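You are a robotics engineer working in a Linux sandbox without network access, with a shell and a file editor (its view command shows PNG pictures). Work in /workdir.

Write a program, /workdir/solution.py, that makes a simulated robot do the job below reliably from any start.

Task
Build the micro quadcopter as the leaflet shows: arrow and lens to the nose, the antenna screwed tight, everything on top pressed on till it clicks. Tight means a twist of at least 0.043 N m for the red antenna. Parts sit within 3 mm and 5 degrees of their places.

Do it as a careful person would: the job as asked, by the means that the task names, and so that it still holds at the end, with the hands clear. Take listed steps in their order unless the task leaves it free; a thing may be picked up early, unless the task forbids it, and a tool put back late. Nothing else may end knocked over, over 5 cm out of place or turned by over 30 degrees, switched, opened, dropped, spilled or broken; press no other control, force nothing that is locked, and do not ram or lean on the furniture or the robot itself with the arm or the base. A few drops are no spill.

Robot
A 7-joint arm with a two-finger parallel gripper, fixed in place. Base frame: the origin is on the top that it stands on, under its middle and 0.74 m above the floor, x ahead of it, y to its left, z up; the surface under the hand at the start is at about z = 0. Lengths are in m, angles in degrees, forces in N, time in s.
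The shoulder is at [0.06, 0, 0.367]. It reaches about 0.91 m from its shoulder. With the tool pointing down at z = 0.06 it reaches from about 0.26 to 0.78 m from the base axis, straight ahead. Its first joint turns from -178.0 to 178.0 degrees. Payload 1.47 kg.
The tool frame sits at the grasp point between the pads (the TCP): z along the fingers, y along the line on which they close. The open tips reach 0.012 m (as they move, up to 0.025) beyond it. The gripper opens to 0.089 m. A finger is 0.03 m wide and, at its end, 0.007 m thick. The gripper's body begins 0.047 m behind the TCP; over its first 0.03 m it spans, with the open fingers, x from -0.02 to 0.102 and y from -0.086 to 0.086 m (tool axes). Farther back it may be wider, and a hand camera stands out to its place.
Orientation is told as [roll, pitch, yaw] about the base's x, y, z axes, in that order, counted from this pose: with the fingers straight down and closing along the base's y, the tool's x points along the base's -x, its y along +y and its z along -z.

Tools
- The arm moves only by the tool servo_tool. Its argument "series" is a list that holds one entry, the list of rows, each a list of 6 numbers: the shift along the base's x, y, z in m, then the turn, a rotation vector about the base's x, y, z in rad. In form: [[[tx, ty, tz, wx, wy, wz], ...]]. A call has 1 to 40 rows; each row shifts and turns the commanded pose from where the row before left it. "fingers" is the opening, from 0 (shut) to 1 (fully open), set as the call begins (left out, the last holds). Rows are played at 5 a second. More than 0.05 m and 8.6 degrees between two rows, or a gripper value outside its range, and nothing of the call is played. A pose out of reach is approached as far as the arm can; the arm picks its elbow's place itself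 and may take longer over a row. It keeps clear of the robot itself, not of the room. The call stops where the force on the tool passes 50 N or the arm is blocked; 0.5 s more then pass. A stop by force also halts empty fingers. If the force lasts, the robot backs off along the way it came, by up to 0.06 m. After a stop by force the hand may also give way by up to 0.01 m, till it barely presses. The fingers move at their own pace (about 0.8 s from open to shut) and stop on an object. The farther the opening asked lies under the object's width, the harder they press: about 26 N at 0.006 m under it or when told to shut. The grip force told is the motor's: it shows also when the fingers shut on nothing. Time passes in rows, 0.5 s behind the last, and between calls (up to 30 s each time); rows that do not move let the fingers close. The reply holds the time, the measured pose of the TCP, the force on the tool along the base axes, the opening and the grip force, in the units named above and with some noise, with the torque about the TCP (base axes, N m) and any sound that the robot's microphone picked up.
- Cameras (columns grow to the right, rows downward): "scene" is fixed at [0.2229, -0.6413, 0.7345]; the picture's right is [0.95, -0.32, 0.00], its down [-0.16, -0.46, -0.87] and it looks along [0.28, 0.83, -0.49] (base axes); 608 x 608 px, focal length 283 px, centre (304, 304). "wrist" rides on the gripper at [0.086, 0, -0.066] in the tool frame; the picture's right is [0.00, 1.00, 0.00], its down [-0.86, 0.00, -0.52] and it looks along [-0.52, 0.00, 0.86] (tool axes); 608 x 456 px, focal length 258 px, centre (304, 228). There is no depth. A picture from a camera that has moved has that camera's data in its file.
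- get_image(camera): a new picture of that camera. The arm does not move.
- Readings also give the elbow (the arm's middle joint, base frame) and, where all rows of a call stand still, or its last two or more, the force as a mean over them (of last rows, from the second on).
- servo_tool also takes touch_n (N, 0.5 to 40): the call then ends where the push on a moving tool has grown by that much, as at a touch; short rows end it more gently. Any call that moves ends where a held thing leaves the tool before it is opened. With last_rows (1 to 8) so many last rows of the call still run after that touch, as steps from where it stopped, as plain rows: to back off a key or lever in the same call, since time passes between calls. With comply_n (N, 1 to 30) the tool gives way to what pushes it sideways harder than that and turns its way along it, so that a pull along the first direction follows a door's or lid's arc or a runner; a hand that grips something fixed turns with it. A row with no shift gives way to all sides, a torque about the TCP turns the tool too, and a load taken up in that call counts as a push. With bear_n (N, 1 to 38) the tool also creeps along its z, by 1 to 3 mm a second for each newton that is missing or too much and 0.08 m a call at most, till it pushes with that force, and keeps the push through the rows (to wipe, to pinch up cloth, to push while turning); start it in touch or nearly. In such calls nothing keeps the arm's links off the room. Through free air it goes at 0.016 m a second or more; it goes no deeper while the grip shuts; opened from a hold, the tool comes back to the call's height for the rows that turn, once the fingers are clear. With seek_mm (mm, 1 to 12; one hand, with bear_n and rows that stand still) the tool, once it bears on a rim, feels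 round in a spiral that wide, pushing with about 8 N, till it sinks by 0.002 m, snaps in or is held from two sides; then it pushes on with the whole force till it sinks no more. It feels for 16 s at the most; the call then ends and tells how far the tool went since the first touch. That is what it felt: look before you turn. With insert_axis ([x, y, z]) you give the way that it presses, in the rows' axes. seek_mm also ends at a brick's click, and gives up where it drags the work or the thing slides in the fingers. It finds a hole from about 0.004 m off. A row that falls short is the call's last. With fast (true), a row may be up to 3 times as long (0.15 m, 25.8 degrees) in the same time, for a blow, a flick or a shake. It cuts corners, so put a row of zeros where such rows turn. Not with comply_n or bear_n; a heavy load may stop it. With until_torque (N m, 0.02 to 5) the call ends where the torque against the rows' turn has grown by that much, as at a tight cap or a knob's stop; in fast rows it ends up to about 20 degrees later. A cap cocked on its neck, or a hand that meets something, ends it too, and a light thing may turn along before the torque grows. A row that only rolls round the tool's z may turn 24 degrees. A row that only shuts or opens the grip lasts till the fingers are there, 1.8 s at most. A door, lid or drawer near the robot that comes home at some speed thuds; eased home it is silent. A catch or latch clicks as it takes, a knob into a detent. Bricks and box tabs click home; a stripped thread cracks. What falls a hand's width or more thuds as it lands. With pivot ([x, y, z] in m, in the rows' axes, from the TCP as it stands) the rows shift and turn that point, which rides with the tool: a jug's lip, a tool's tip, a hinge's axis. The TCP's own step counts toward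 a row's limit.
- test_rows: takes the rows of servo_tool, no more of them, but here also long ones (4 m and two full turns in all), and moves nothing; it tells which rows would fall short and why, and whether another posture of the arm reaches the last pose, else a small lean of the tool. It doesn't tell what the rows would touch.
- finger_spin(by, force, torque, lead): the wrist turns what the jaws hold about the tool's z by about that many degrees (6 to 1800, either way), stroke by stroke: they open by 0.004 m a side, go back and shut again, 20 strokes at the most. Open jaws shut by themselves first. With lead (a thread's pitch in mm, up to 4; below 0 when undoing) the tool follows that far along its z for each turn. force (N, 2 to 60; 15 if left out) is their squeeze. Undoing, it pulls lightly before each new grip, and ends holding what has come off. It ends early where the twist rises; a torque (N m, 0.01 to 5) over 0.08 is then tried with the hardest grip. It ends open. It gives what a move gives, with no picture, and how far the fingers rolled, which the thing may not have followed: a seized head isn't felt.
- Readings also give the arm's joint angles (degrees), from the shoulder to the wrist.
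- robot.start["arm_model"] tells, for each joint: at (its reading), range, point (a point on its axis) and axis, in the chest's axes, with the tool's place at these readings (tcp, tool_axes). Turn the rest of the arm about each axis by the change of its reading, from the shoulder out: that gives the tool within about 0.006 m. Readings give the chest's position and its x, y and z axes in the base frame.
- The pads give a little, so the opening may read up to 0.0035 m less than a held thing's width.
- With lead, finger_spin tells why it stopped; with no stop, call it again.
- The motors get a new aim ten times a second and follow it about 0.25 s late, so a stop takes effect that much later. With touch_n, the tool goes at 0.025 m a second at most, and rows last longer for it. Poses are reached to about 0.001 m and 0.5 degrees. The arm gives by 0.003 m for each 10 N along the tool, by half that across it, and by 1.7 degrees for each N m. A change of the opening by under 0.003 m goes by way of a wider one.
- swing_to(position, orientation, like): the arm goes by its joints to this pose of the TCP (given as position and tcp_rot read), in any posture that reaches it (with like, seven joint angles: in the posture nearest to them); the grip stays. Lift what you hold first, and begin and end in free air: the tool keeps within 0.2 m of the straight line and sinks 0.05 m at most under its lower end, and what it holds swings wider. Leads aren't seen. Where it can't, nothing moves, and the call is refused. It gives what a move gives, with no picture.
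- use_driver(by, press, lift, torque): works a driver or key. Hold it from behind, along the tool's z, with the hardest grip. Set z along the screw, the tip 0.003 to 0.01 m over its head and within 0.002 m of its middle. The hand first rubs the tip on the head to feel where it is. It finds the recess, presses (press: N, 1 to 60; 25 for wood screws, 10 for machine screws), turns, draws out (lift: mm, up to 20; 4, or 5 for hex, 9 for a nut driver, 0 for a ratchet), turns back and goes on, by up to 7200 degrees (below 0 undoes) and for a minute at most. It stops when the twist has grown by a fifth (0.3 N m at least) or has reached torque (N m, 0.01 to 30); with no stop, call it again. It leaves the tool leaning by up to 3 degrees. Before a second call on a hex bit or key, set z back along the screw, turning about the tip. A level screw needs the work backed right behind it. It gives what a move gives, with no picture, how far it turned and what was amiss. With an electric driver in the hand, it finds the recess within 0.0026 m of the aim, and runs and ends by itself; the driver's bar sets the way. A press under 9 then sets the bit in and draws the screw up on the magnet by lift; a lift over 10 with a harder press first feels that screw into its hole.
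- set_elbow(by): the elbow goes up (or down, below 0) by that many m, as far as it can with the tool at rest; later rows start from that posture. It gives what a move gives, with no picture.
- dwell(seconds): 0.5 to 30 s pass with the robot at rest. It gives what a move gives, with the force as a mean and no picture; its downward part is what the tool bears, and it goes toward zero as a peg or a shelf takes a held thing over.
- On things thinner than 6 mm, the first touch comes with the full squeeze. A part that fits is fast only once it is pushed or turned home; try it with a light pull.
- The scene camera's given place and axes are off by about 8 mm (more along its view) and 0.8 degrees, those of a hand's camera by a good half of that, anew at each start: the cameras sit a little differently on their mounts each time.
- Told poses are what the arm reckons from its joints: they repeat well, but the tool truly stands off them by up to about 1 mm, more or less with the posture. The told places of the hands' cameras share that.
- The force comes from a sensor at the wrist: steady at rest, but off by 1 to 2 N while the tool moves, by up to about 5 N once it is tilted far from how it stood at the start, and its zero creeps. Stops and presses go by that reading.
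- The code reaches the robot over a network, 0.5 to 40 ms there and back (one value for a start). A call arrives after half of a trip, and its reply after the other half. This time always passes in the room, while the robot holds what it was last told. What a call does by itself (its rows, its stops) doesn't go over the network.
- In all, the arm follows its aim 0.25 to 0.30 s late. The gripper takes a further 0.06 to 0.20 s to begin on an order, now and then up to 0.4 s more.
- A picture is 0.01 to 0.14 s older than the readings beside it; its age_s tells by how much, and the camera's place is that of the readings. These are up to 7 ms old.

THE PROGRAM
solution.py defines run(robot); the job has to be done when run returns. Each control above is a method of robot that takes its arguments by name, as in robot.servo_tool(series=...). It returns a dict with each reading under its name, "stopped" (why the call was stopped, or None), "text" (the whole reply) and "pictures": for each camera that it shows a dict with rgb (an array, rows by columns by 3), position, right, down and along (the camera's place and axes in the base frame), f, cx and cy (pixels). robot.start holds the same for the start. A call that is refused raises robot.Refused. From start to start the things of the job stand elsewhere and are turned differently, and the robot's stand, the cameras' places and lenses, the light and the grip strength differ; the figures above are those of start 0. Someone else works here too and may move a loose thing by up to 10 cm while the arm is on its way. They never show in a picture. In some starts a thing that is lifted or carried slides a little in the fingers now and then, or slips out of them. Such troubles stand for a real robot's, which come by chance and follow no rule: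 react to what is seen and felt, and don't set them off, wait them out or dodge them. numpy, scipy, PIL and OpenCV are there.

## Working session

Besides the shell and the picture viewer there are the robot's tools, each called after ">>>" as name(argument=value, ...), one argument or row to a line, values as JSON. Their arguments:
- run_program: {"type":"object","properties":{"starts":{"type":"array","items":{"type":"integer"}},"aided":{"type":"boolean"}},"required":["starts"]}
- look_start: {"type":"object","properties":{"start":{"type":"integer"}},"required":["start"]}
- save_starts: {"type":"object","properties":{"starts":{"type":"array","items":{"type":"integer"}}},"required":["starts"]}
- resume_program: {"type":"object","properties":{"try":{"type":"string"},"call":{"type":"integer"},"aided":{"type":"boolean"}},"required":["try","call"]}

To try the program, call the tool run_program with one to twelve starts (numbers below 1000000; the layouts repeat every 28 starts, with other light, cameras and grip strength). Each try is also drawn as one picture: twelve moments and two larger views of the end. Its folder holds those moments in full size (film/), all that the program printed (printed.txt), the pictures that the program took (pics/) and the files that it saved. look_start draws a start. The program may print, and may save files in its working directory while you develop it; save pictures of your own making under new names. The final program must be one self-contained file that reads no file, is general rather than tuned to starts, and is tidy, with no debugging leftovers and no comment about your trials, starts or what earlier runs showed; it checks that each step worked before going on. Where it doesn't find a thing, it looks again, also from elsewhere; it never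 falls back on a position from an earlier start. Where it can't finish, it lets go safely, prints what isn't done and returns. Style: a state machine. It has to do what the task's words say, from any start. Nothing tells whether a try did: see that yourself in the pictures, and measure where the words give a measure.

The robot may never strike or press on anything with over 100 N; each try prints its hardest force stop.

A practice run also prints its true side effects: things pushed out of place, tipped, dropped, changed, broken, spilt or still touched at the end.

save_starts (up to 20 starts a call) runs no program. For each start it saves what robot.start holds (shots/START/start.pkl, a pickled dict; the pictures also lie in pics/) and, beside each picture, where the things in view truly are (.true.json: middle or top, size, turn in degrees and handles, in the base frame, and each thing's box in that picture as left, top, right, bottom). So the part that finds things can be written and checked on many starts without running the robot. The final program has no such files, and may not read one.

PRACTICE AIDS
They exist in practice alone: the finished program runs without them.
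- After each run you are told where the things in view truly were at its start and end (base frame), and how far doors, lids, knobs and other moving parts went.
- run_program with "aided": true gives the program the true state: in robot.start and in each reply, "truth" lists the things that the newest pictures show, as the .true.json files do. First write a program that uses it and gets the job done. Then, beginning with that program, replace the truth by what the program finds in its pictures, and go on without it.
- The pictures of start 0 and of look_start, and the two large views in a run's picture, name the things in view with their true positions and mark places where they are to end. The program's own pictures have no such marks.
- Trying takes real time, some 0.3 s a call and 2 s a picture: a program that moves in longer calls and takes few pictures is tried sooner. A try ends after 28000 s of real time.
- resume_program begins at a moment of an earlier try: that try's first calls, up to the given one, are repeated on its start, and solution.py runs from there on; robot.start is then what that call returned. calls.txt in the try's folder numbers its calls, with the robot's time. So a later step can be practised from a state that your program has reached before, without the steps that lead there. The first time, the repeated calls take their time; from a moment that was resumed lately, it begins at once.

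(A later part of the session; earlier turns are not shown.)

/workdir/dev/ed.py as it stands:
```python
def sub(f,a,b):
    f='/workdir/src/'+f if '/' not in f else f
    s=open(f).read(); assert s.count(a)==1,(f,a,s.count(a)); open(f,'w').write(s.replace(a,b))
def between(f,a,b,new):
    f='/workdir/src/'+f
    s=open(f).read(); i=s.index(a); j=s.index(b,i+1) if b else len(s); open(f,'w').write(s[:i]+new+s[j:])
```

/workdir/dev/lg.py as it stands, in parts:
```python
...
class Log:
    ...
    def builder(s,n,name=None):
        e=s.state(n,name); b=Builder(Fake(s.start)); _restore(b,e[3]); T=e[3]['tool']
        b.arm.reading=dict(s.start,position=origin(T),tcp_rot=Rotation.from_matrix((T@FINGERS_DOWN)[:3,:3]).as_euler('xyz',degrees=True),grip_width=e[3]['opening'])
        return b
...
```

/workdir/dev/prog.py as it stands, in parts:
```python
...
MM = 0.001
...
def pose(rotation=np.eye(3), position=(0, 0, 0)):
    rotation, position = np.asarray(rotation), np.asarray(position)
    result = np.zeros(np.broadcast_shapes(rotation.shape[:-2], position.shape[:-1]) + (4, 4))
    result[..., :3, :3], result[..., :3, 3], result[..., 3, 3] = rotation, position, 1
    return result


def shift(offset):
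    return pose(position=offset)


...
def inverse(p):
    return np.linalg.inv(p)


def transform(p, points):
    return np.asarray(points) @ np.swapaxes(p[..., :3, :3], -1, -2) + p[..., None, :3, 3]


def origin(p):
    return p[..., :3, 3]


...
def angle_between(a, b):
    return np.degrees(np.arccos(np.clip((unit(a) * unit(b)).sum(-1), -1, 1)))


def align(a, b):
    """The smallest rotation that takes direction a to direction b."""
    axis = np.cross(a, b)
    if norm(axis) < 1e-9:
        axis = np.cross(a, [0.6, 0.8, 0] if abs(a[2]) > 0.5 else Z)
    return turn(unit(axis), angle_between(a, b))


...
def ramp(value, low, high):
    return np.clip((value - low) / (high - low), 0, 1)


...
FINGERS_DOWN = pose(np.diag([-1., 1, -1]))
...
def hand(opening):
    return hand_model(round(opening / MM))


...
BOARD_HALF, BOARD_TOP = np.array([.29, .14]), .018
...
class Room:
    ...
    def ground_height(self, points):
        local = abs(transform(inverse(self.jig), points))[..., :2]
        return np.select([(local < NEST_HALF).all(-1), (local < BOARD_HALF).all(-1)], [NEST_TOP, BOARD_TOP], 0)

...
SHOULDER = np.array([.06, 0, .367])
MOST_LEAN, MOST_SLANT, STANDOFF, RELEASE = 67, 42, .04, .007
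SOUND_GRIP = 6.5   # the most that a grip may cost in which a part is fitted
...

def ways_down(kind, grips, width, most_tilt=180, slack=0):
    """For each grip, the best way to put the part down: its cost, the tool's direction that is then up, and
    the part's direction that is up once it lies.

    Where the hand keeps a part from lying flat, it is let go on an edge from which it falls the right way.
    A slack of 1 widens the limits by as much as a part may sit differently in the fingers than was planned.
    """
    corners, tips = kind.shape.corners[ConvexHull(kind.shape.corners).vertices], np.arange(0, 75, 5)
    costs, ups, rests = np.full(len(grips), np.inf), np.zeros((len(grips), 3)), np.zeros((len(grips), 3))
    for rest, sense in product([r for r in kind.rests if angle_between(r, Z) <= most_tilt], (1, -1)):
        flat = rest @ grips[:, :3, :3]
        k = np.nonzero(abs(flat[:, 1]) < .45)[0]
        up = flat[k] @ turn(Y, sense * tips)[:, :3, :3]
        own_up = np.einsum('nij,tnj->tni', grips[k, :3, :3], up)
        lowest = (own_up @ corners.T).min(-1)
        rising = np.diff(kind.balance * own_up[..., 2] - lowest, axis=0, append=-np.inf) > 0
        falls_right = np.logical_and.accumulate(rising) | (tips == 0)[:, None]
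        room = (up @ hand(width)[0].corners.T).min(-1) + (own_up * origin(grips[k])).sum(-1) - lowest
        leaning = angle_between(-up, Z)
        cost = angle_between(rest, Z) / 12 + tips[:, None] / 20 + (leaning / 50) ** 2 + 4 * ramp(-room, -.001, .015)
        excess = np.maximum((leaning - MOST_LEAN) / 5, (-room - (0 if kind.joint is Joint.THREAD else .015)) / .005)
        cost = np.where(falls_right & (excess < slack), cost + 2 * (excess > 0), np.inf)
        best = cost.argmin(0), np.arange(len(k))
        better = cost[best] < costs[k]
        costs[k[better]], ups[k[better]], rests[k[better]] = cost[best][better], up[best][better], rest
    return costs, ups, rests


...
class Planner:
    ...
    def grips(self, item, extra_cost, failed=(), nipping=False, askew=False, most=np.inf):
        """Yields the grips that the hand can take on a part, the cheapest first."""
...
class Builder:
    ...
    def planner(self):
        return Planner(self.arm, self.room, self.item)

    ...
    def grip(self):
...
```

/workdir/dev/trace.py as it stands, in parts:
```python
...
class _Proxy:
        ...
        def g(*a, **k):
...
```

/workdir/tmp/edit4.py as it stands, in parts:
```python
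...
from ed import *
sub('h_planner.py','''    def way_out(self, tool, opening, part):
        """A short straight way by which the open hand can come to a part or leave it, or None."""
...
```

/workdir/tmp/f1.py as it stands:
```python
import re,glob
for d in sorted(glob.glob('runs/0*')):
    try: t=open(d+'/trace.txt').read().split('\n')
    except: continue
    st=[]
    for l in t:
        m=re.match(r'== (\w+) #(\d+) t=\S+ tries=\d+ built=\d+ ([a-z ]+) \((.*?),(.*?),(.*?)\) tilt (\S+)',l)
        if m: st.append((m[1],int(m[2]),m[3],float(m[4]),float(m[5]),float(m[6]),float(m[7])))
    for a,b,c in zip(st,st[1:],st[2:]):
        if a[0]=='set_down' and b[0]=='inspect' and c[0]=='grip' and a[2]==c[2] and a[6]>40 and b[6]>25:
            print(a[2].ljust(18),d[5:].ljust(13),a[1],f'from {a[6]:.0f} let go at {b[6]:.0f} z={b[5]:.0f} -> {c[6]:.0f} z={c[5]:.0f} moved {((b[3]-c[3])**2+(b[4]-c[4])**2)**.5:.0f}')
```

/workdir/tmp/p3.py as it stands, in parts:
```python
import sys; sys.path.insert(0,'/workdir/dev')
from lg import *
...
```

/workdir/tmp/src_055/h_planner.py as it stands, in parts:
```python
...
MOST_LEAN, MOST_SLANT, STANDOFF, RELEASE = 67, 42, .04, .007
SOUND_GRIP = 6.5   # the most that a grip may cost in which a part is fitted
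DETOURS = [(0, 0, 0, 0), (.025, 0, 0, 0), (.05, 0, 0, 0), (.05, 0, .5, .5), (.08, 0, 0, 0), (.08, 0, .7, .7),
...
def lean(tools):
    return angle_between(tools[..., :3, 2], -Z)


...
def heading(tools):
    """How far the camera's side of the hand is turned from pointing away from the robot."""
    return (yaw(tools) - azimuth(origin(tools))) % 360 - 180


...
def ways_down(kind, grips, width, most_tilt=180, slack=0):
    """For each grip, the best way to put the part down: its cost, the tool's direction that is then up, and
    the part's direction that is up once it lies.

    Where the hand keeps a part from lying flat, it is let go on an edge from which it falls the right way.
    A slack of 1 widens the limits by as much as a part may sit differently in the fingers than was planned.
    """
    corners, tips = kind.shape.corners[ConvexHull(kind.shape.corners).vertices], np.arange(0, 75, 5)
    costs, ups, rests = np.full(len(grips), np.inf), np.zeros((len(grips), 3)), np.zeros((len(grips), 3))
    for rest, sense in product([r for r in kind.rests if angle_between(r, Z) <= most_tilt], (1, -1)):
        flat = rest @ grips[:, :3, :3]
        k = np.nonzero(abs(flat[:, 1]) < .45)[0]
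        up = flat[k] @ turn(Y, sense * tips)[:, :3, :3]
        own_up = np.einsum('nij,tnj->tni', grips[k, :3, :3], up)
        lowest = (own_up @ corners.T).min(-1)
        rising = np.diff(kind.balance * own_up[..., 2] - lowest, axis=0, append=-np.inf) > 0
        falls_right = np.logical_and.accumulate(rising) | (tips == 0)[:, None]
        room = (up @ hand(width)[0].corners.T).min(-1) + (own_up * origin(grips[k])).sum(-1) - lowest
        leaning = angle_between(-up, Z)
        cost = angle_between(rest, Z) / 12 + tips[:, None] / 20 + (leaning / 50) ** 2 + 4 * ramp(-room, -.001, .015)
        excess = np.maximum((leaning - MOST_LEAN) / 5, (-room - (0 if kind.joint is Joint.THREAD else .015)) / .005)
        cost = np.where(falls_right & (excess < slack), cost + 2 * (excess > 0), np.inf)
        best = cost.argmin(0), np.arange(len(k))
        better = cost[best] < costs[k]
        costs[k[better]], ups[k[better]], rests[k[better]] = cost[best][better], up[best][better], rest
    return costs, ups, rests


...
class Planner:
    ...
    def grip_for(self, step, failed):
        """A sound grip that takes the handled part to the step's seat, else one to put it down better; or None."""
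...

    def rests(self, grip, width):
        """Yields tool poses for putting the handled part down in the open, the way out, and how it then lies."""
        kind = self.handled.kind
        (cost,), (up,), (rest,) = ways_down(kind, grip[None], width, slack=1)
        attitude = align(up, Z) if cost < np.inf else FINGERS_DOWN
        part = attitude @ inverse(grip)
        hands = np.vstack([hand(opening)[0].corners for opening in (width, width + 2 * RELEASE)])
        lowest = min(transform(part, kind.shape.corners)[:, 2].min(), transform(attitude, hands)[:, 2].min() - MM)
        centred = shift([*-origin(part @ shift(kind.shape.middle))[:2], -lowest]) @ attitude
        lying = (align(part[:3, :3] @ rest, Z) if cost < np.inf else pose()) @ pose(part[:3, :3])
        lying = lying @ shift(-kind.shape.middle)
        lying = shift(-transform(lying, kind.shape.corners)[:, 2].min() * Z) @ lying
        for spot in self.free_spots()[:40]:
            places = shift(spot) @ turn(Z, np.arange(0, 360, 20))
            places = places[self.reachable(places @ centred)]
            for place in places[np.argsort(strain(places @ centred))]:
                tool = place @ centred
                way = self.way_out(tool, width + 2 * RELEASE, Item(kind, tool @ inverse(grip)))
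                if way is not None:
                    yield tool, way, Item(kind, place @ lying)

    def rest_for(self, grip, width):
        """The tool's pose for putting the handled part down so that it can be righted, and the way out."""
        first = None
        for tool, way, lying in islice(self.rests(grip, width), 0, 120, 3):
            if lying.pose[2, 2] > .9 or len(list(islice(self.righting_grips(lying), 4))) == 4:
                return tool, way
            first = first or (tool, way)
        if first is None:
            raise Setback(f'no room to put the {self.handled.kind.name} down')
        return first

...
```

```bash
cd /workdir && export OMP_NUM_THREADS=1 OPENBLAS_NUM_THREADS=1 && python tmp/f1.py | grep flight; ./tr.sh 056_start137 20 110 170 | head -90; sed -n 1,156p src/e_arm.py
```

```text
flight controller  021_start25   50 from 180 let go at 180 z=32 -> 180 z=32 moved 1
flight controller  021_start25   79 from 180 let go at 65 z=32 -> 0 z=18 moved 8
flight controller  042_start109  50 from 180 let go at 179 z=31 -> 180 z=32 moved 1
flight controller  042_start109  79 from 180 let go at 175 z=34 -> 180 z=32 moved 2
flight controller  042_start109  108 from 180 let go at 180 z=32 -> 180 z=32 moved 1
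flight controller  042_start109  170 from 180 let go at 65 z=30 -> 0 z=18 moved 9
flight controller  056_start137  50 from 180 let go at 179 z=34 -> 180 z=32 moved 2
flight controller  056_start137  79 from 180 let go at 64 z=36 -> 180 z=32 moved 29
flight controller  056_start137  109 from 180 let go at 65 z=46 -> 180 z=32 moved 22
flight controller  056_start137  143 from 180 let go at 64 z=45 -> 180 z=32 moved 23
flight controller  056_start137  177 from 180 let go at 65 z=47 -> 180 z=32 moved 22
flight controller  056_start137  207 from 180 let go at 65 z=45 -> 180 z=32 moved 21
flight controller  056_start137  266 from 180 let go at 64 z=46 -> 180 z=32 moved 20
flight controller  056_start137  294 from 180 let go at 65 z=46 -> 180 z=32 moved 22
flight controller  056_start137  355 from 180 let go at 180 z=31 -> 180 z=32 moved 1
  #21 t=20.7 13 {fingers: 1.0} p=[0.2812,-0.3763,0.1277] rot=[0.2,0.1,120.2] F=[0.0,0.3,0.3] w=0.0889 g=0.0 j=[-65,15,5,136,-3,29,3]
  #24 t=25.1 18 {fingers: 1.0} p=[0.2684,-0.3687,0.1276] rot=[-0.1,0.0,0.0] F=[-0.1,0.4,0.0] w=0.0889 g=0.1 j=[-44,14,-16,139,8,28,114]
  #27 t=32.4 33 {fingers: 1.0} p=[0.2809,-0.3628,0.1276] rot=[0.1,0.1,-120.1] F=[0.0,0.5,-0.1] w=0.0889 g=0.0 j=[-81,14,21,138,-10,28,-111]
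  discover 17.4s missing 0 frame (279.7,-374.0,26.0) tilt 0.0 yaw -89.8
     flight controller (287.5,-704.2,13.8) tilt 180.0 yaw -79.2 0.60
     camera (339.1,-225.3,18.0) tilt 0.0 yaw 125.3 0.85
     cover (112.0,-466.3,-0.4) tilt 5.4 yaw 127.5 0.68
     battery (235.6,-611.0,18.0) tilt 0.0 yaw -80.5 0.78
     antenna (319.1,-130.6,17.6) tilt 7.4 yaw -4.0 0.79
     duct (223.6,-226.9,19.2) tilt 0.5 yaw 85.1 0.79
     duct (203.4,-133.8,18.0) tilt 0.0 yaw 31.0 0.78
     duct (117.9,-351.9,10.6) tilt 20.9 yaw 82.1 0.68
     duct (92.5,-209.0,1.4) tilt 0.7 yaw 100.9 0.59
     orange propeller (87.2,-620.1,0.1) tilt 0.0 yaw 71.1 0.89
     orange propeller (137.0,-681.1,0.1) tilt 0.0 yaw -154.7 0.84
     green propeller (392.9,-428.8,18.1) tilt 0.0 yaw 121.4 0.82
     green propeller (338.3,-717.8,0.1) tilt 0.0 yaw -23.0 0.80
== choose #28 t=32.4 tries=0 built=0 
== inspect #28 t=32.4 tries=0 built=0 flight controller (287.5,-704.2,13.8) tilt 180.0 yaw -79.2 score 0.60
  #30 t=60.7 19 {fingers: 1.0} p=[0.2777,-0.6785,0.0773] rot=[9.2,17.7,136.3] F=[0.1,0.0,0.1] w=0.0889 g=0.0 j=[-70,56,-3,82,6,22,-31]
  #33 t=65.7 21 {fingers: 1.0} p=[0.2817,-0.6776,0.0782] rot=[-19.5,4.1,29.2] F=[-0.2,0.1,0.0] w=0.0889 g=0.1 j=[-54,59,-22,81,37,27,56]
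  #35 t=67.4 set_elbow  {by: 0.3} p=[0.282,-0.6773,0.0781] rot=[-19.5,4.1,29.3] F=[0.0,0.1,-0.2] w=0.0889 g=0.0 j=[-59,57,-15,82,26,24,62]
  #37 t=70.7 13 {fingers: 1.0} p=[0.2794,-0.6758,0.078] rot=[-11.5,16.9,73.4] F=[-0.1,-0.1,0.0] w=0.0889 g=0.1 j=[-66,56,-7,84,13,21,24]
  #40 t=77.1 23 {fingers: 1.0} p=[0.2773,-0.6795,0.0778] rot=[19.9,0.9,-164.8] F=[0.0,0.0,-0.2] w=0.0889 g=0.1 j=[-85,58,15,81,-27,24,-71]
== grip #41 t=77.1 tries=0 built=0 flight controller (287.0,-703.8,13.8) tilt 180.0 yaw -79.2 score 0.61
  grip_for 0.9s direct=False w=32.6 open=48.6 lean=10 slant=170 heading=-7 at=[ -3.8   0.  -17.6]
  #42 t=80.6 1 {fingers: 0.547} p=[0.2771,-0.6798,0.0783] rot=[20.0,0.9,-164.9] F=[0.0,0.1,0.0] w=0.0486 g=0.1 j=[-85,58,15,81,-27,24,-71]
  #44 t=84.9 18 p=[0.2866,-0.7006,0.0711] rot=[-0.1,9.8,100.7] F=[-0.3,0.1,0.2] w=0.0486 g=0.2 j=[-71,68,-2,55,1,47,8]
  confirm True (287.0,-703.9,13.8) tilt 180.0 yaw -79.1
  #47 t=87.3 8 {touch_n: 4} p=[0.287,-0.7007,0.0315] rot=[-0.1,9.8,100.8] F=[-0.3,0.2,0.3] w=0.0486 g=0.1 j=[-71,74,-2,52,1,45,7]
  #48 t=88.4 1 {fingers: 0.0} p=[0.2868,-0.7006,0.0314] rot=[-0.1,9.8,100.7] F=[-0.1,0.3,0.3] w=0.0327 g=28.2 j=[-71,74,-2,52,1,45,7]
  #49 t=89.8 4 p=[0.2865,-0.7008,0.071] rot=[-0.1,9.9,100.7] F=[0.0,0.0,-0.5] w=0.0327 g=28.0 j=[-70,68,-2,56,1,46,7]
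  hold moved 0.73 turned 0.6 score 0.55 part (286.8,-703.9,52.8) tilt 179.6 yaw -78.7
== set_down #50 t=89.8 tries=0 built=0 flight controller (287.0,-703.9,13.8) tilt 180.0 yaw -79.1 score 0.61
  #52 t=101.3 18 p=[0.219,-0.5157,0.0757] rot=[0.2,10.1,-157.0] F=[-0.1,0.2,-0.3] w=0.0327 g=28.0 j=[-103,42,28,110,-15,35,-91]
  hold moved 0.99 turned 0.8 score 0.53 part (222.8,-514.2,57.3) tilt 179.7 yaw 23.1
  #54 t=103.2 6 {touch_n: 3} p=[0.2173,-0.5158,0.0524] rot=[0.1,10.0,-157.0] F=[-0.3,0.5,-0.3] w=0.0327 g=27.9 j=[-102,45,26,109,-16,33,-91]
  #55 t=104.4 4 {touch_n: 2} p=[0.2173,-0.5155,0.052] rot=[0.3,9.6,-157.0] F=[-0.2,0.4,0.2] w=0.0327 g=28.0 j=[-101,44,26,109,-16,32,-90] STOP touch r3 on the rows line,a
  #56 t=105.4 1 {fingers: 0.524} p=[0.2173,-0.5155,0.0519] rot=[0.4,9.6,-157.0] F=[-0.1,0.3,-0.1] w=0.0467 g=0.0 j=[-101,44,26,109,-16,32,-90]
  #57 t=106.7 4 p=[0.2174,-0.5154,0.0915] rot=[0.4,9.6,-157.0] F=[-0.3,0.2,-0.2] w=0.0467 g=0.0 j=[-103,39,29,111,-14,36,-91]
== inspect #57 t=106.7 tries=1 built=0 flight controller (220.9,-514.1,33.5) tilt 179.2 yaw 23.1 score 0.61
  #59 t=109.8 12 {fingers: 1.0} p=[0.2187,-0.5122,0.1032] rot=[0.1,0.3,134.8] F=[-0.3,0.0,0.0] w=0.0889 g=0.1 j=[-80,32,8,113,-7,34,-23]
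  #62 t=114.2 18 {fingers: 1.0} p=[0.2239,-0.5127,0.1032] rot=[0.0,0.3,15.0] F=[-0.2,0.1,0.0] w=0.0889 g=0.1 j=[-58,34,-15,112,14,36,83]
  #65 t=117.5 10 {fingers: 1.0} p=[0.2214,-0.5107,0.1031] rot=[0.2,0.1,74.8] F=[-0.2,0.2,0.0] w=0.0889 g=0.0 j=[-68,32,-5,113,4,35,30]
  #68 t=124.2 25 {fingers: 1.0} p=[0.2208,-0.5178,0.1024] rot=[0.0,-0.2,-105.2] F=[-0.3,0.1,-0.1] w=0.0889 g=0.1 j=[-103,39,32,110,-31,40,-127]
== grip #69 t=124.2 tries=1 built=0 flight controller (219.4,-514.6,31.8) tilt 180.0 yaw 21.9 score 0.52
  grip_for 0.5s direct=False w=32.6 open=48.6 lean=50 slant=130 heading=-84 at=[-13.   -0.  -14.7]
  #70 t=127.5 1 {fingers: 0.547} p=[0.2209,-0.5178,0.1024] rot=[0.0,-0.2,-105.3] F=[-0.2,0.2,0.0] w=0.0486 g=0.2 j=[-103,39,32,110,-31,40,-127]
  #72 t=135.7 38 p=[0.2076,-0.5184,0.0867] rot=[0.0,-49.8,22.0] F=[0.0,0.3,-0.5] w=0.0486 g=0.0 j=[-99,51,10,92,41,67,41]
  confirm True (219.4,-514.6,31.8) tilt 180.0 yaw 22.1
  #75 t=138.3 9 {touch_n: 4} p=[0.2069,-0.5179,0.046] rot=[0.0,-49.8,22.0] F=[-0.2,0.3,-0.6] w=0.0486 g=0.0 j=[-98,56,10,90,41,65,38]
  #76 t=139.1 1 {touch_n: 4} p=[0.207,-0.5178,0.0462] rot=[0.0,-49.8,22.0] F=[-0.2,0.3,-0.6] w=0.0486 g=0.0 j=[-98,56,10,90,41,65,38]
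  #77 t=140.2 1 {fingers: 0.0} p=[0.2067,-0.5182,0.0461] rot=[0.3,-50.1,21.8] F=[0.1,0.3,-0.6] w=0.0327 g=27.8 j=[-98,57,10,89,41,65,39]
  #78 t=141.8 5 p=[0.2069,-0.5187,0.0859] rot=[0.3,-50.1,21.8] F=[0.1,0.3,-0.9] w=0.0327 g=27.9 j=[-98,51,9,92,41,68,40]
  hold moved 0.23 turned 1.1 score 0.63 part (219.0,-513.7,71.4) tilt 179.9 yaw 21.0
== set_down #79 t=141.8 tries=1 built=0 flight controller (219.4,-514.6,31.8) tilt 180.0 yaw 22.1 score 0.52
  #81 t=150.1 37 p=[0.2942,-0.5325,0.0681] rot=[-0.4,65.1,179.4] F=[0.0,0.1,-0.7] w=0.0327 g=27.5 j=[-127,72,50,103,31,34,-128]
  hold moved 0.10 turned 0.8 score 0.68 part (312.9,-532.6,62.5) tilt 64.4 yaw 1.0
  #83 t=152.0 6 {touch_n: 3} p=[0.2953,-0.533,0.0452] rot=[-0.6,65.0,179.2] F=[0.1,0.3,-0.7] w=0.0327 g=27.5 j=[-126,75,49,101,30,34,-129]
  #84 t=153.3 4 {touch_n: 2} p=[0.2953,-0.5327,0.0421] rot=[-0.6,65.1,179.2] F=[0.0,0.3,-0.7] w=0.0327 g=27.4 j=[-126,75,49,100,30,34,-129]
  #85 t=154.3 1 {fingers: 0.524} p=[0.2953,-0.5329,0.0422] rot=[-0.6,65.1,179.2] F=[0.1,0.1,-0.8] w=0.0467 g=0.1 j=[-126,75,49,100,30,34,-129]
  #86 t=155.8 5 p=[0.2952,-0.5326,0.082] rot=[-0.6,65.0,179.2] F=[0.2,-0.2,-1.0] w=0.0467 g=0.1 j=[-128,70,51,104,32,34,-127]
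== inspect #86 t=155.8 tries=2 built=0 flight controller (314.0,-532.8,36.5) tilt 64.4 yaw 1.1 score 0.52
  #87 t=157.3 set_elbow  {by: 0.3} p=[0.2948,-0.5337,0.0822] rot=[-0.5,65.0,179.2] F=[0.3,0.0,-0.8] w=0.0467 g=0.1 j=[-98,53,15,100,72,57,-146]
  #89 t=161.2 16 {fingers: 1.0} p=[0.3173,-0.5304,0.1154] rot=[-0.1,0.0,150.0] F=[-0.3,0.1,-0.1] w=0.0889 g=0.0 j=[-46,41,-21,98,20,45,-46]
  #92 t=165.5 18 {fingers: 1.0} p=[0.3225,-0.5291,0.1154] rot=[-0.1,-0.1,29.9] F=[-0.3,0.3,0.0] w=0.0889 g=0.0 j=[-30,48,-41,96,40,51,62]
  #94 t=167.1 set_elbow  {by: 0.3} p=[0.3225,-0.5296,0.1159] rot=[-0.2,-0.1,30.1] F=[-0.5,0.2,0.1] w=0.0889 g=0.1 j=[-47,41,-19,98,18,44,75]
  #96 t=169.8 10 {fingers: 1.0} p=[0.3195,-0.5291,0.1156] rot=[0.0,0.1,90.0] F=[-0.2,0.3,0.1] w=0.0889 g=0.0 j=[-57,39,-8,99,8,43,21]
  #99 t=176.3 25 {fingers: 1.0} p=[0.3191,-0.5356,0.1152] rot=[0.3,-0.2,-90.1] F=[-0.2,0.1,0.1] w=0.0889 g=0.1 j=[-88,44,28,96,-26,46,-138]
== grip #100 t=176.3 tries=2 built=0 flight controller (343.2,-533.6,31.8) tilt 180.0 yaw -0.8 score 0.56
  grip_for 0.4s direct=False w=32.6 open=48.6 lean=60 slant=120 heading=63 at=[-25.    0.  -12.2]
  #101 t=178.9 1 {fingers: 0.547} p=[0.3191,-0.5357,0.1154] rot=[0.3,-0.2,-90.2] F=[-0.3,0.1,0.1] w=0.0486 g=0.0 j=[-88,44,28,96,-26,46,-138]
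  #103 t=184.0 22 p=[0.3181,-0.5339,0.0841] rot=[0.1,60.0,179.3] F=[-0.2,0.1,-0.3] w=0.0486 g=0.1 j=[-126,69,53,106,25,27,-119]
  confirm True (343.2,-533.6,31.8) tilt 180.0 yaw -0.7
  #106 t=186.6 9 {touch_n: 4} p=[0.3185,-0.5339,0.0447] rot=[0.1,60.0,179.0] F=[-0.2,0.1,-0.5] w=0.0486 g=0.0 j=[-124,74,51,103,24,26,-122]
  #107 t=187.7 1 {fingers: 0.0} p=[0.3185,-0.5337,0.0445] rot=[0.1,60.1,179.0] F=[-0.2,0.1,-0.2] w=0.0327 g=28.2 j=[-124,74,51,103,24,26,-122]
  #108 t=189.1 4 p=[0.3181,-0.5333,0.0834] rot=[0.1,60.0,179.6] F=[0.0,0.0,-1.0] w=0.0327 g=27.7 j=[-126,69,53,106,25,27,-119]
  hold moved 0.73 turned 1.1 score 0.66 part (343.1,-533.6,71.2) tilt 179.8 yaw 1.0
== set_down #109 t=189.1 tries=2 built=0 flight controller (343.2,-533.6,31.8) tilt 180.0 yaw -0.7 score 0.56
  #110 t=190.9 set_elbow  {by: 0.3} p=[0.3179,-0.5342,0.0844] rot=[0.2,60.0,179.5] F=[-0.1,0.0,-0.8] w=0.0327 g=27.4 j=[-88,49,8,101,77,55,-144]


# --------------------------------------------------------------------------------------------- arm

def tool_pose(reading):
    rotation = Rotation.from_euler('xyz', reading['tcp_rot'], degrees=True)
    return pose(rotation.as_matrix(), reading['position']) @ FINGERS_DOWN


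def camera_pose(picture):
    rotation = Rotation.from_matrix(np.transpose([picture['right'], picture['down'], picture['along']]))
    return pose(rotation.as_matrix(), picture['position'])


class Kinematics:
    """The arm's geometry, for many postures at once."""
    # The joint ranges that keep off the stops, and off the stretched elbow and wrist: at rest, and in passing.
    EASY = np.array([[-165, 165], [-100, 105], [-60, 60], [31, 170], [-130, 130], [7, 165], [-160, 160]])
    PASSING = np.array([[-170, 170], [-105, 110], [-60, 60], [28, 174], [-140, 140], [3, 170], [-172, 172]])

    def __init__(self, start):
        model, chest = start['arm_model'], pose(np.transpose(start['chest axes']), start['chest position'])
        self.joints, self.tool = np.array(model['at']), tool_pose(start)
        self.points, self.axes = transform(chest, model['point']), unit(model['axis'] @ chest[:3, :3].T)

    def forward(self, joints):
        """The tool's pose, and a point on each joint's axis with that axis."""
        moved, points, axes = pose(position=np.zeros((len(joints), 3))), [], []
        for point, axis, angles in zip(self.points, self.axes, (joints - self.joints).T):
            points.append(transform(moved, point[None])[:, 0])
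            axes.append(moved[:, :3, :3] @ axis)
            moved = moved @ shift(point) @ turn(axis, angles) @ shift(-point)
        return moved @ self.tool, np.stack(points, 1), np.stack(axes, 1)

    def solve(self, tools, limits=EASY):
        """Joint angles for each tool pose, with the elbow up, and whether they reach it within the limits."""
        wrists = origin(tools) - .2 * tools[:, :3, 2] - self.points[0]
        joints = np.tile([0., 10, 0, 100, 0, 70, 0], (len(tools), 1))
        joints[:, 0] = np.degrees(np.arctan2(wrists[:, 1], wrists[:, 0]))
        twist = inverse(self.forward(joints)[0]) @ tools
        joints[:, 6] = np.degrees(np.arctan2(twist[:, 1, 0] - twist[:, 0, 1], twist[:, 0, 0] + twist[:, 1, 1]))
        for _ in range(16):
            reached, points, axes = self.forward(joints)
            error = difference(reached, tools) * (1, 1, 1, .3, .3, .3)
            jacobian = np.concatenate([np.cross(axes, origin(reached)[:, None] - points), .3 * axes], -1)
            damped = np.swapaxes(jacobian, 1, 2) @ jacobian + 1e-4 * np.eye(6)
            step = np.degrees(jacobian @ np.linalg.solve(damped, error[..., None]))[..., 0]
            joints += step / np.maximum(abs(step).max(1, keepdims=True) / 25, 1)
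        joints[:, 6] = (joints[:, 6] + 180) % 360 - 180
        inside = ((joints > limits[:, 0]) & (joints < limits[:, 1])).all(1)
        return joints, inside & (norm(error, axis=1) < MM)


class Arm:
    """The robot's controls in terms of poses."""

    def __init__(self, robot):
        self.robot, self.reading, self.kinematics = robot, robot.start, Kinematics(robot.start)
        self.mount = self.told_mount = inverse(self.tool) @ camera_pose(robot.start['pictures']['wrist'])
        self.gains = 1
        self.aim = self.tool    # where the rows so far have led: the measured pose without its scatter
        self.snaps = 0          # how many catches were heard taking hold
        self.pops = []          # where the tool was each time that one was heard letting go

    @property
    def tool(self):
        return tool_pose(self.reading)

    @property
    def opening(self):
        return float(np.clip(self.reading['grip_width'], 0, FULL_OPENING))

    @property
    def force(self):
        return np.array(self.reading['force'])

    @property
    def contortion(self):
        """By how many degrees a joint has drifted from the posture that the plans reckon with."""
        return abs(self.reading['joint angles'] - self.kinematics.solve(self.tool[None])[0][0]).max()

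    def listen(self, reply):
        sounds = str(reply.get('heard'))
        self.snaps += sounds.count('snap')
        self.pops += [origin(self.tool)] * sounds.count('pop')
        return reply

    def look(self):
        picture = self.listen(self.robot.get_image(camera='wrist'))['pictures']['wrist']
        tool = pose((camera_pose(picture) @ inverse(self.told_mount))[:3, :3], origin(self.tool))
        return View(picture, tool, self.opening, self.mount, self.gains)

    def balance_white(self, frame):
        """Sets the gains that give the board around the frame its usual colour."""
        self.gains = 1
        view = self.look()
        points = transform(frame, grid(np.linspace(-.25, .25, 40), np.linspace(-.11, .11, 20), [-.008]))
        rgb = view.sample(view.project(points))[view.shows(points)] + 1
        self.gains = np.array([.85, 1, 1]) / np.median(rgb / rgb[:, 1:2], axis=0)

    @staticmethod
    def rows(poses, stride=.04):
        """The rows that lead through these poses."""
        steps = difference(poses[:-1], poses[1:])
        counts = np.maximum(norm(steps[:, :3], axis=1) / stride, np.degrees(norm(steps[:, 3:], axis=1)) / 8)
        counts = counts.astype(int) + 1
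        return np.repeat(steps / counts[:, None], counts, axis=0)

    def objection(self, poses):
        """What the robot itself has against a way that begins at the tool and leads through these poses."""
        rows = difference(np.array([self.aim, *poses[:-1]]), np.array(poses))
        return self.robot.test_rows(series=[rows.tolist()]).get('would fall short')

    def play(self, rows, **options):
        """Returns why the rows were stopped, or None."""
        for first in range(0, len(rows), 40):
            self.reading = self.robot.servo_tool(series=[rows[first:first + 40].tolist()], **options)
            if self.listen(self.reading)['stopped']:
                self.aim = self.tool
                return self.reading['stopped']
        return None

    def follow(self, poses, stride=.04, **options):
        """Moves freely through the poses. Returns why that was stopped, or None."""
        stopped = self.play(self.rows(np.array([self.aim, *poses]), stride), **options)
        if not stopped:
            off, turned = apart(poses[-1], self.tool)
            drift = difference(poses[-1], self.tool) * (.3 if off < .003 and turned < 2 else 1)
            self.aim = advance(poses[-1], drift)
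        return stopped

    def urge(self, offset):
        """Shifts the aim by one short step, against something that may hold the tool back."""
        self.aim = shift(offset) @ self.aim
        self.play(np.r_[offset, 0, 0, 0][None])

    def set_opening(self, opening):
        self.play(np.zeros((1, 6)), fingers=float(np.clip(opening / FULL_OPENING, 0, 1)))

    def raise_elbow(self):
        with suppress(self.robot.Refused):
            self.reading = self.listen(self.robot.set_elbow(by=.3))
            self.aim = self.tool

    def swing(self, tool):
        joints = self.kinematics.solve(tool[None])[0][0]
        angles = Rotation.from_matrix((tool @ FINGERS_DOWN)[:3, :3]).as_euler('xyz', degrees=True)
        self.reading = self.listen(self.robot.swing_to(position=origin(tool).tolist(), orientation=angles.tolist(),
                                                       like=joints.tolist()))
        self.aim = self.tool

    def spin(self, degrees, **options):
        """Returns why the turning was stopped, or None."""
        self.reading = self.listen(self.robot.finger_spin(by=degrees, **options))
        self.aim = self.tool
        return self.reading['stopped']
```

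```bash
cd /workdir && export OMP_NUM_THREADS=1 OPENBLAS_NUM_THREADS=1 && cp -r src tmp/src_056 && cp dev/prog.py tmp/prog_056.py && cat > tmp/e1.py <<'EOF'
import sys; sys.path.insert(0,'/workdir/dev')
from ed import *
f='h_planner.py'
sub(f,'MOST_LEAN, MOST_SLANT, STANDOFF, RELEASE = 67,','MOST_LEAN, MOST_SLANT, STANDOFF, RELEASE = 72,')
sub(f,'def ways_down(kind, grips, width, most_tilt=180, slack=0):','def ways_down(kind, grips, width, most_tilt=180, slack=0, ledge=0.):')
sub(f,'''    A slack of 1 widens the limits by as much as a part may sit differently in the fingers than was planned.
''','''    A slack of 1 widens the limits by as much as a part may sit differently in the fingers than was planned.
    The ground under the hand is lower by ledge than that under the part.
''')
sub(f,'''        room = (up @ hand(width)[0].corners.T).min(-1) + (own_up * origin(grips[k])).sum(-1) - lowest
''','''        wavering = ramp(5 * falls_right.sum(0) - tips[:, None], 15, 5) * (tips > 0)[:, None]
        room = (up @ underside.T).min(-1) + (own_up * origin(grips[k])).sum(-1) - lowest
''')
EOF
sed -n 1,60p src/c_vision.py; grep -n "def ramp" -A4 src/a_geometry.py; cat dev/ed.py
```

```text
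# -------------------------------------------------------------------------------------------- hand

FULL_OPENING = 0.0889
FINGERS_DOWN = pose(np.diag([-1., 1, -1]))


def splay(opening):
    """The angle (rad) by which the links that carry the fingers stand outward."""
    return np.arcsin((opening / 2 - .009) / .055)


def fingertip(opening):
    """How far the fingertips reach beyond the TCP."""
    return .055 * np.cos(splay(opening)) - .03004


def finger_solids(opening):
    """Both fingers, each as its rib, its pad and the two pieces behind."""
    pad, tip = opening / MM / 2, fingertip(opening) / MM
    sections = [(15, pad, pad + 7, tip), (15, pad, pad + 8, tip - 38), (17, pad + 2, pad + 33, tip - 56),
                (19, 12, 72, -100)]
    slices = [box(-x, x, inner, outer, z - .1, z) for x, inner, outer, z in sections]
    solids = [box(-7.5, 7.5, pad + 1, pad + 14, tip - 46, tip - 7), *map(np.vstack, zip(slices, slices[1:]))]
    return [side for solid in solids for side in mirrored(solid, Y)]


@lru_cache(maxsize=None)
def hand_model(opening_mm):
    """The hand as a shape in the tool's frame, and points along its edges."""
    camera = prism([(39, -60), (96, -60), (111, -80), (111, -128), (39, -128)], -51, 51)[:, [0, 2, 1]]
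    link = prism([(-8, 0), (8, 0), (26, 47), (23, 53.5), (0, 62.5), (-8, 56)], -11, 11)[:, [2, 0, 1]]
    link = transform(turn(X, -np.degrees(splay(opening_mm * MM))), link) + (0, 35, -91)
    knuckle = box(-21, 21, 45, 79 + opening_mm / 8, -100, min(opening_mm / 2 - 80, -45))
    shape = Shape(painted('black', *finger_solids(opening_mm * MM), *mirrored(link, Y), *mirrored(knuckle, Y),
                          camera, box(-43, 43, -64, 64, -170, -72)))
    place, *_, solid = shape.edges
    return shape, np.vstack([shape.corners, place[solid < 4][::2], place[solid >= 4][::12]])


def hand(opening):
    return hand_model(round(opening / MM))


# ------------------------------------------------------------------------------------------ vision

class View:
    """One wrist picture, with its colours evened out. Its camera stands at tool @ mount."""

    def __init__(self, picture, tool, opening, mount, gains=1):
        self.tool, self.opening, self.mount = tool, opening, mount
        self.focal, self.centre = picture['f'], np.array([picture['cx'], picture['cy']])
        rgb = picture['rgb'] * np.float32(gains)
        self.rgb = rgb * np.float32(125 / np.median(rgb[:len(rgb) * 2 // 3:4, ::4].max(-1)))

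    @property
    def camera(self):
        return self.tool @ self.mount

103:def ramp(value, low, high):
104-    return np.clip((value - low) / (high - low), 0, 1)
105-
106-
107-def box_distance(points, low, high):
def sub(f,a,b):
    f='/workdir/src/'+f if '/' not in f else f
    s=open(f).read(); assert s.count(a)==1,(f,a,s.count(a)); open(f,'w').write(s.replace(a,b))
def between(f,a,b,new):
    f='/workdir/src/'+f
    s=open(f).read(); i=s.index(a); j=s.index(b,i+1) if b else len(s); open(f,'w').write(s[:i]+new+s[j:])
```

```bash
cd /workdir && export OMP_NUM_THREADS=1 OPENBLAS_NUM_THREADS=1 && cat > tmp/e1.py <<'EOF'
import sys; sys.path.insert(0,'/workdir/dev')
from ed import *
f='h_planner.py'
sub(f,'MOST_LEAN, MOST_SLANT, STANDOFF, RELEASE = 67,','MOST_LEAN, MOST_SLANT, STANDOFF, RELEASE = 72,')
sub(f,'def ways_down(kind, grips, width, most_tilt=180, slack=0):','def ways_down(kind, grips, width, most_tilt=180, slack=0, ledge=0.):')
sub(f,'''    A slack of 1 widens the limits by as much as a part may sit differently in the fingers than was planned.
''','''    A slack of 1 widens the limits by as much as a part may sit differently in the fingers than was planned.
    The ground under the hand is lower by ledge than that under the part.
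''')
sub(f,'''        room = (up @ hand(width)[0].corners.T).min(-1) + (own_up * origin(grips[k])).sum(-1) - lowest
''','''        underside = hand(width)[0].corners
        beyond = ledge * (underside[:, 2] < -LEDGE_REACH)
        room = (up @ underside.T + beyond).min(-1) + (own_up * origin(grips[k])).sum(-1) - lowest
''')
sub(f,'''        excess = np.maximum(''','''        cost += 2 * ramp(5 * falls_right.sum(0) - tips[:, None], 15, 5) * (tips > 0)[:, None]
        excess = np.maximum(''')
sub(f,'''SOUND_GRIP = 6.5 ''','''LEDGE_REACH = .04
SOUND_GRIP = 6.5 ''')
between(f,'''    def rests(self, grip, width):''','''        lying = (align(''','''    def rests(self, grip, width, ledge):
        """Yields tool poses for putting the handled part down in the open, the way out, and how it then lies."""
        kind = self.handled.kind
        (cost,), (up,), (rest,) = ways_down(kind, grip[None], width, slack=1, ledge=ledge)
        attitude = align(up, Z) if cost < np.inf else FINGERS_DOWN
        part = attitude @ inverse(grip)
        hands = np.vstack([hand(opening)[0].corners for opening in (width, width + 2 * RELEASE)])
        heights = transform(attitude, hands)[:, 2] + ledge * (hands[:, 2] < -LEDGE_REACH) - MM
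        lowest = min(transform(part, kind.shape.corners)[:, 2].min(), heights.min())
        centred = shift([*-origin(part @ shift(kind.shape.middle))[:2], -lowest]) @ attitude
''')
sub(f,'''        first = None
        for tool, way, lying in islice(self.rests(grip, width), 0, 120, 3):
''','''        level, stepped = (ways_down(self.handled.kind, grip[None], width, slack=1, ledge=ledge)[0][0]
                          for ledge in (0, BOARD_TOP))
        ledges, first = (BOARD_TOP, 0) if stepped < level - 1 else (0,), None
        for tool, way, lying in chain(*(islice(self.rests(grip, width, ledge), 0, 120, 3) for ledge in ledges)):
''')
EOF
python tmp/e1.py && ./build.sh && cat > tmp/t_right.py <<'EOF'
import sys; sys.path.insert(0,'/workdir/dev')
from lg import *
for name,ns in [('056_start137',(41,69,100,132,166,196)),('042_start109',(41,69,98,160)),('021_start25',(41,69))]:
    try: L=Log(name)
    except Exception as e: print(name,e); continue
    for n in ns:
        try: b=L.builder(n+3,'grip')
        except Exception as e: print(name,n,'ERR',e); continue
        t=time.time()
        P=b.planner(); g=P.grip_for(b.step,[])
        it=b.item; tool=it.pose@g.tool
        t1=time.time()
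        out=f'{name} {n} item {origin(it.pose)*1000} tilt {angle_between(it.pose[:3,2],Z):.0f}: lean {lean(tool):.0f} heading {heading(tool):.0f} at {origin(g.tool)*1000} costs {[round(float(ways_down(it.kind,g.held[None],g.width,slack=1,ledge=l)[0][0]),1) for l in (0,BOARD_TOP)]}'
        T,way=P.rest_for(g.held,g.width)
        part=T@inverse(g.held); pts=transform(part,it.kind.shape.corners)
        gap=(pts[:,2]-b.room.ground_height(pts)).min()
        print(out,f'-> lean {lean(T):.0f} tilt {angle_between(part[:3,2],Z):.0f} gap {gap*1000:.1f} at {transform(inverse(b.room.jig),origin(part)[None])[0]*1000}  {t1-t:.1f}s {time.time()-t1:.1f}s')
EOF
python tmp/t_right.py
```

```text
056_start137 41 item [ 287.04 -703.83   13.8 ] tilt 180: lean 10 heading -7 at [ -3.82   0.   -17.64] costs [15.0, 15.0] -> lean 10 tilt 180 gap 0.0 at [160.   40.    5.8]  1.1s 0.9s
056_start137 69 item [ 219.44 -514.56   31.8 ] tilt 180: lean 50 heading -84 at [-12.98  -0.   -14.72] costs [7.4, 7.4] -> lean 70 tilt 60 gap 5.9 at [159.98  34.02  11.58]  0.6s 0.0s
056_start137 100 item [ 343.25 -533.65   31.8 ] tilt 180: lean 70 heading 63 at [-26.23   0.   -12.91] costs [6.1, 4.2] -> lean 55 tilt 55 gap 1.0 at [139.98 -85.65   5.96]  0.6s 0.4s
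056_start137 132 item [ 336.76 -533.72   31.8 ] tilt 180: lean 60 heading 69 at [ 25.03  -0.   -12.18] costs [10.0, 6.5] -> lean 55 tilt 65 gap -0.0 at [139.98 -86.25   6.37]  0.5s 0.4s
056_start137 166 item [ 335.73 -531.33   31.8 ] tilt 180: lean 60 heading 70 at [ -0.   -25.03 -12.18] costs [10.0, 6.5] -> lean 55 tilt 65 gap -0.0 at [139.98 -86.25   6.37]  0.6s 0.6s
056_start137 196 item [ 336.03 -533.6    31.8 ] tilt 180: lean 70 heading 67 at [ -0.   -26.23 -12.91] costs [6.1, 4.2] -> lean 55 tilt 55 gap 1.0 at [139.98 -85.65   5.96]  0.6s 0.5s
042_start109 41 item [ 287.28 -704.68   13.8 ] tilt 180: lean 10 heading -6 at [ -3.82   0.   -17.64] costs [15.0, 15.0] -> lean 10 tilt 180 gap 0.0 at [160.   40.    5.8]  1.1s 0.9s
042_start109 69 item [ 240.66 -514.9    31.8 ] tilt 180: lean 50 heading -90 at [ 21.98   0.   -14.72] costs [6.0, 6.0] -> lean 70 tilt 60 gap -0.0 at [160.    34.02   5.73]  0.7s 0.0s
042_start109 98 item [ 218.28 -514.43   31.8 ] tilt 180: lean 70 heading 78 at [ 26.23  -0.   -12.91] costs [6.1, 4.2] -> lean 55 tilt 55 gap 1.0 at [160.   -85.65   5.96]  0.6s 0.5s
042_start109 160 item [ 239.37 -515.2    31.8 ] tilt 180: lean 50 heading -88 at [ 22.36   0.   -15.04] costs [6.0, 6.0] -> lean 70 tilt 60 gap -0.0 at [160.    34.02   5.73]  0.7s 0.0s
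021_start25 41 item [ 288.04 -704.76   13.8 ] tilt 180: lean 10 heading -7 at [ -3.82   0.   -17.64] costs [15.0, 15.0] -> lean 10 tilt 180 gap 0.0 at [160.   40.    5.8]  1.1s 0.9s
021_start25 69 item [ 180.96 -535.44   31.8 ] tilt 180: lean 50 heading -92 at [  0.    21.98 -14.72] costs [6.0, 6.0] -> lean 70 tilt 60 gap -0.0 at [159.99  34.02   5.73]  0.7s 0.0s
```

```bash
cd /workdir && export OMP_NUM_THREADS=1 OPENBLAS_NUM_THREADS=1 && cat tmp/p2.py; cat tmp/p1.py; python tmp/p1.py | tail -30
```

```text
import sys; sys.path.insert(0,'/workdir/dev')
from lg import *
rows=[]
for d in sorted(glob.glob('/workdir/runs/05[056]*')):
    L=Log(d.split('/')[-1]); t=open(d+'/trace.txt').read().split('\n'); st=None
    for l in t:
        if l.startswith('=='): st=l.split()[1]
        m=re.match(r'  #(\d+) t=\S+ servo_tool 1 \{\'fingers\': (0\.\d*[1-9])\} p=\[(.*?)\] rot=\[(.*?)\].* w=(\S+)',l)
        if m and st=='seat':
            b=L.builder(int(m[1])-1,'seat')
            T=tool_pose(dict(position=eval(m[3]),tcp_rot=eval(m[4]))); w=float(m[5])
            names=['frame']+[i.kind.name for i in b.room.built]
            g=[hand(w)[0].distance(transform(inverse(T)@at,s.cloud)).min() for s,at in b.room.build()]
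            k=int(np.argmin(g)); rows.append((g[k]*1e3,b.item.kind.name,names[k],d[-12:],m[1],round(lean(T)),'POP' if 'pop' in l else ''))
rows.sort()
for r in rows[:32]: print(f'{r[0]:.1f}',*r[1:])
print(len(rows))
for n in sorted({r[1] for r in rows}): print(n,np.percentile([r[0] for r in rows if r[1]==n],[0,10,25,50,75]))
import re,glob
for d in sorted(glob.glob('runs/0*')):
    try: t=open(d+'/trace.txt').read().split('\n')
    except: continue
    st=''; out=[]; on=False
    for l in t:
        if l.startswith('=='):
            m=re.match(r'== (\w+) #(\d+) t=\S+ tries=\d+ built=(\d+) ?([a-z ]*)',l); st=f'{m[1]} b{m[3]} {m[4].strip()}'
        elif 'HEARD' in l and ('pop' in l or st.startswith('refasten')):
            m=re.match(r'  #(\d+)(?: t=\S+ (\S*) ?(.*?) p=\[(.*?)\].*F=\[(.*?)\] w=(\S+))?',l)
            out.append(f'   {st.ljust(28)} #{m[1]} {m[2]} {m[3]} z={(m[4] or ",,").split(",")[2]} F={m[5]} w={m[6]} {l[l.index("HEARD"):]}')
    if out: print(d[5:], '|', open(d+'/printed.txt').read().strip().split('\n')[-2][:70]); print('\n'.join(out))
   refasten b4                  #170 servo_tool 1 {} z= 0.074 F=-0.6, -0.1, 2.4 w=0.0384 HEARD snap
035_start92 | The quadcopter is built.
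   seat b3 battery              #150 servo_tool 1 {'fingers': 0.265} z= 0.0899 F=-0.1, -0.2, 0.4 w=0.0239 HEARD pop
   refasten b4                  #171 servo_tool 1 {} z= 0.0741 F=-1.3, 0.1, 3.2 w=0.0385 HEARD snap
035_start96 | The quadcopter is built.
   seat b3 battery              #142 servo_tool 1 {} z= 0.0839 F=-0.5, -0.1, 1.9 w=0.0579 HEARD pop
   refasten b4                  #154 servo_tool 1 {} z= 0.0887 F=0.0, 0.1, 0.0 w=0.0166 HEARD snap
042_start105 | Not done: orange propeller.
   press b3 battery             #239 servo_tool 14 {'touch_n': 8} z= 0.0997 F=-0.5, 0.3, 0.3 w=0.0 HEARD snap, pop
   refasten b4                  #263 servo_tool 1 {} z= 0.0738 F=-1.2, -0.5, 2.8 w=0.0384 HEARD snap
055_start130 | The quadcopter is built.
   seat b1 camera               #118 servo_tool 1 {'fingers': 0.288} z= 0.068 F=0.1, -0.3, 0.4 w=0.026 HEARD pop
   refasten b2                  #126 servo_tool 1 {'fingers': 0.0} z= 0.0689 F=-2.7, -0.5, 1.9 w=0.0188 HEARD snap
   press b3 battery             #213 servo_tool 15 {'touch_n': 8} z= 0.1005 F=0.0, -0.2, 0.7 w=0.0 HEARD snap, pop
   refasten b4                  #234 servo_tool 1 {} z= 0.0752 F=-1.3, -1.8, 4.1 w=0.0384 HEARD snap
056_start132 | Not done: a catch that has let go.
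   seat b7 duct                 #307 servo_tool 1 {'fingers': 0.731} z= 0.0639 F=0.9, 1.0, -0.2 w=0.0648 HEARD pop
   refasten b8                  #329 servo_tool 1 {'fingers': 0.0} z= 0.0888 F=-1.0, 0.4, 0.4 w=0.0166 HEARD pop
   refasten b8                  #343 servo_tool 1 {} z= 0.0742 F=-1.2, -0.1, 3.3 w=0.0385 HEARD snap
057_start132 | The quadcopter is built.
   refasten b8                  #318 servo_tool 2 {} z= 0.0692 F=-0.1, 0.5, 0.3 w=0.0581 HEARD pop
   refasten b8                  #324 servo_tool 1 {} z= 0.067 F=-0.9, -0.5, 0.4 w=0.0581 HEARD snap
   refasten b8                  #332 servo_tool 1 {'fingers': 0.0} z= 0.089 F=-0.1, 0.1, 0.4 w=0.0166 HEARD pop
   refasten b8                  #362 servo_tool 1 {} z= 0.0743 F=-1.3, -0.8, 4.4 w=0.0385 HEARD snap
   refasten b8                  #374 servo_tool 2 {} z= 0.0704 F=-0.1, 0.2, 0.1 w=0.057 HEARD pop
   refasten b8                  #380 servo_tool 1 {} z= 0.0666 F=-0.9, -0.5, 2.2 w=0.057 HEARD snap
   refasten b8                  #391 servo_tool 2 {} z= 0.0699 F=-0.7, 0.7, -0.2 w=0.057 HEARD pop
   refasten b8                  #397 servo_tool 1 {} z= 0.0662 F=-0.7, -0.1, 1.7 w=0.057 HEARD snap
   refasten b8                  #425 servo_tool 1 {'fingers': 0.0} z= 0.0891 F=0.0, 0.3, 0.2 w=0.0166 HEARD pop
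   refasten b8                  #455 servo_tool 1 {} z= 0.0743 F=-1.0, -0.2, 4.1 w=0.0385 HEARD snap
```

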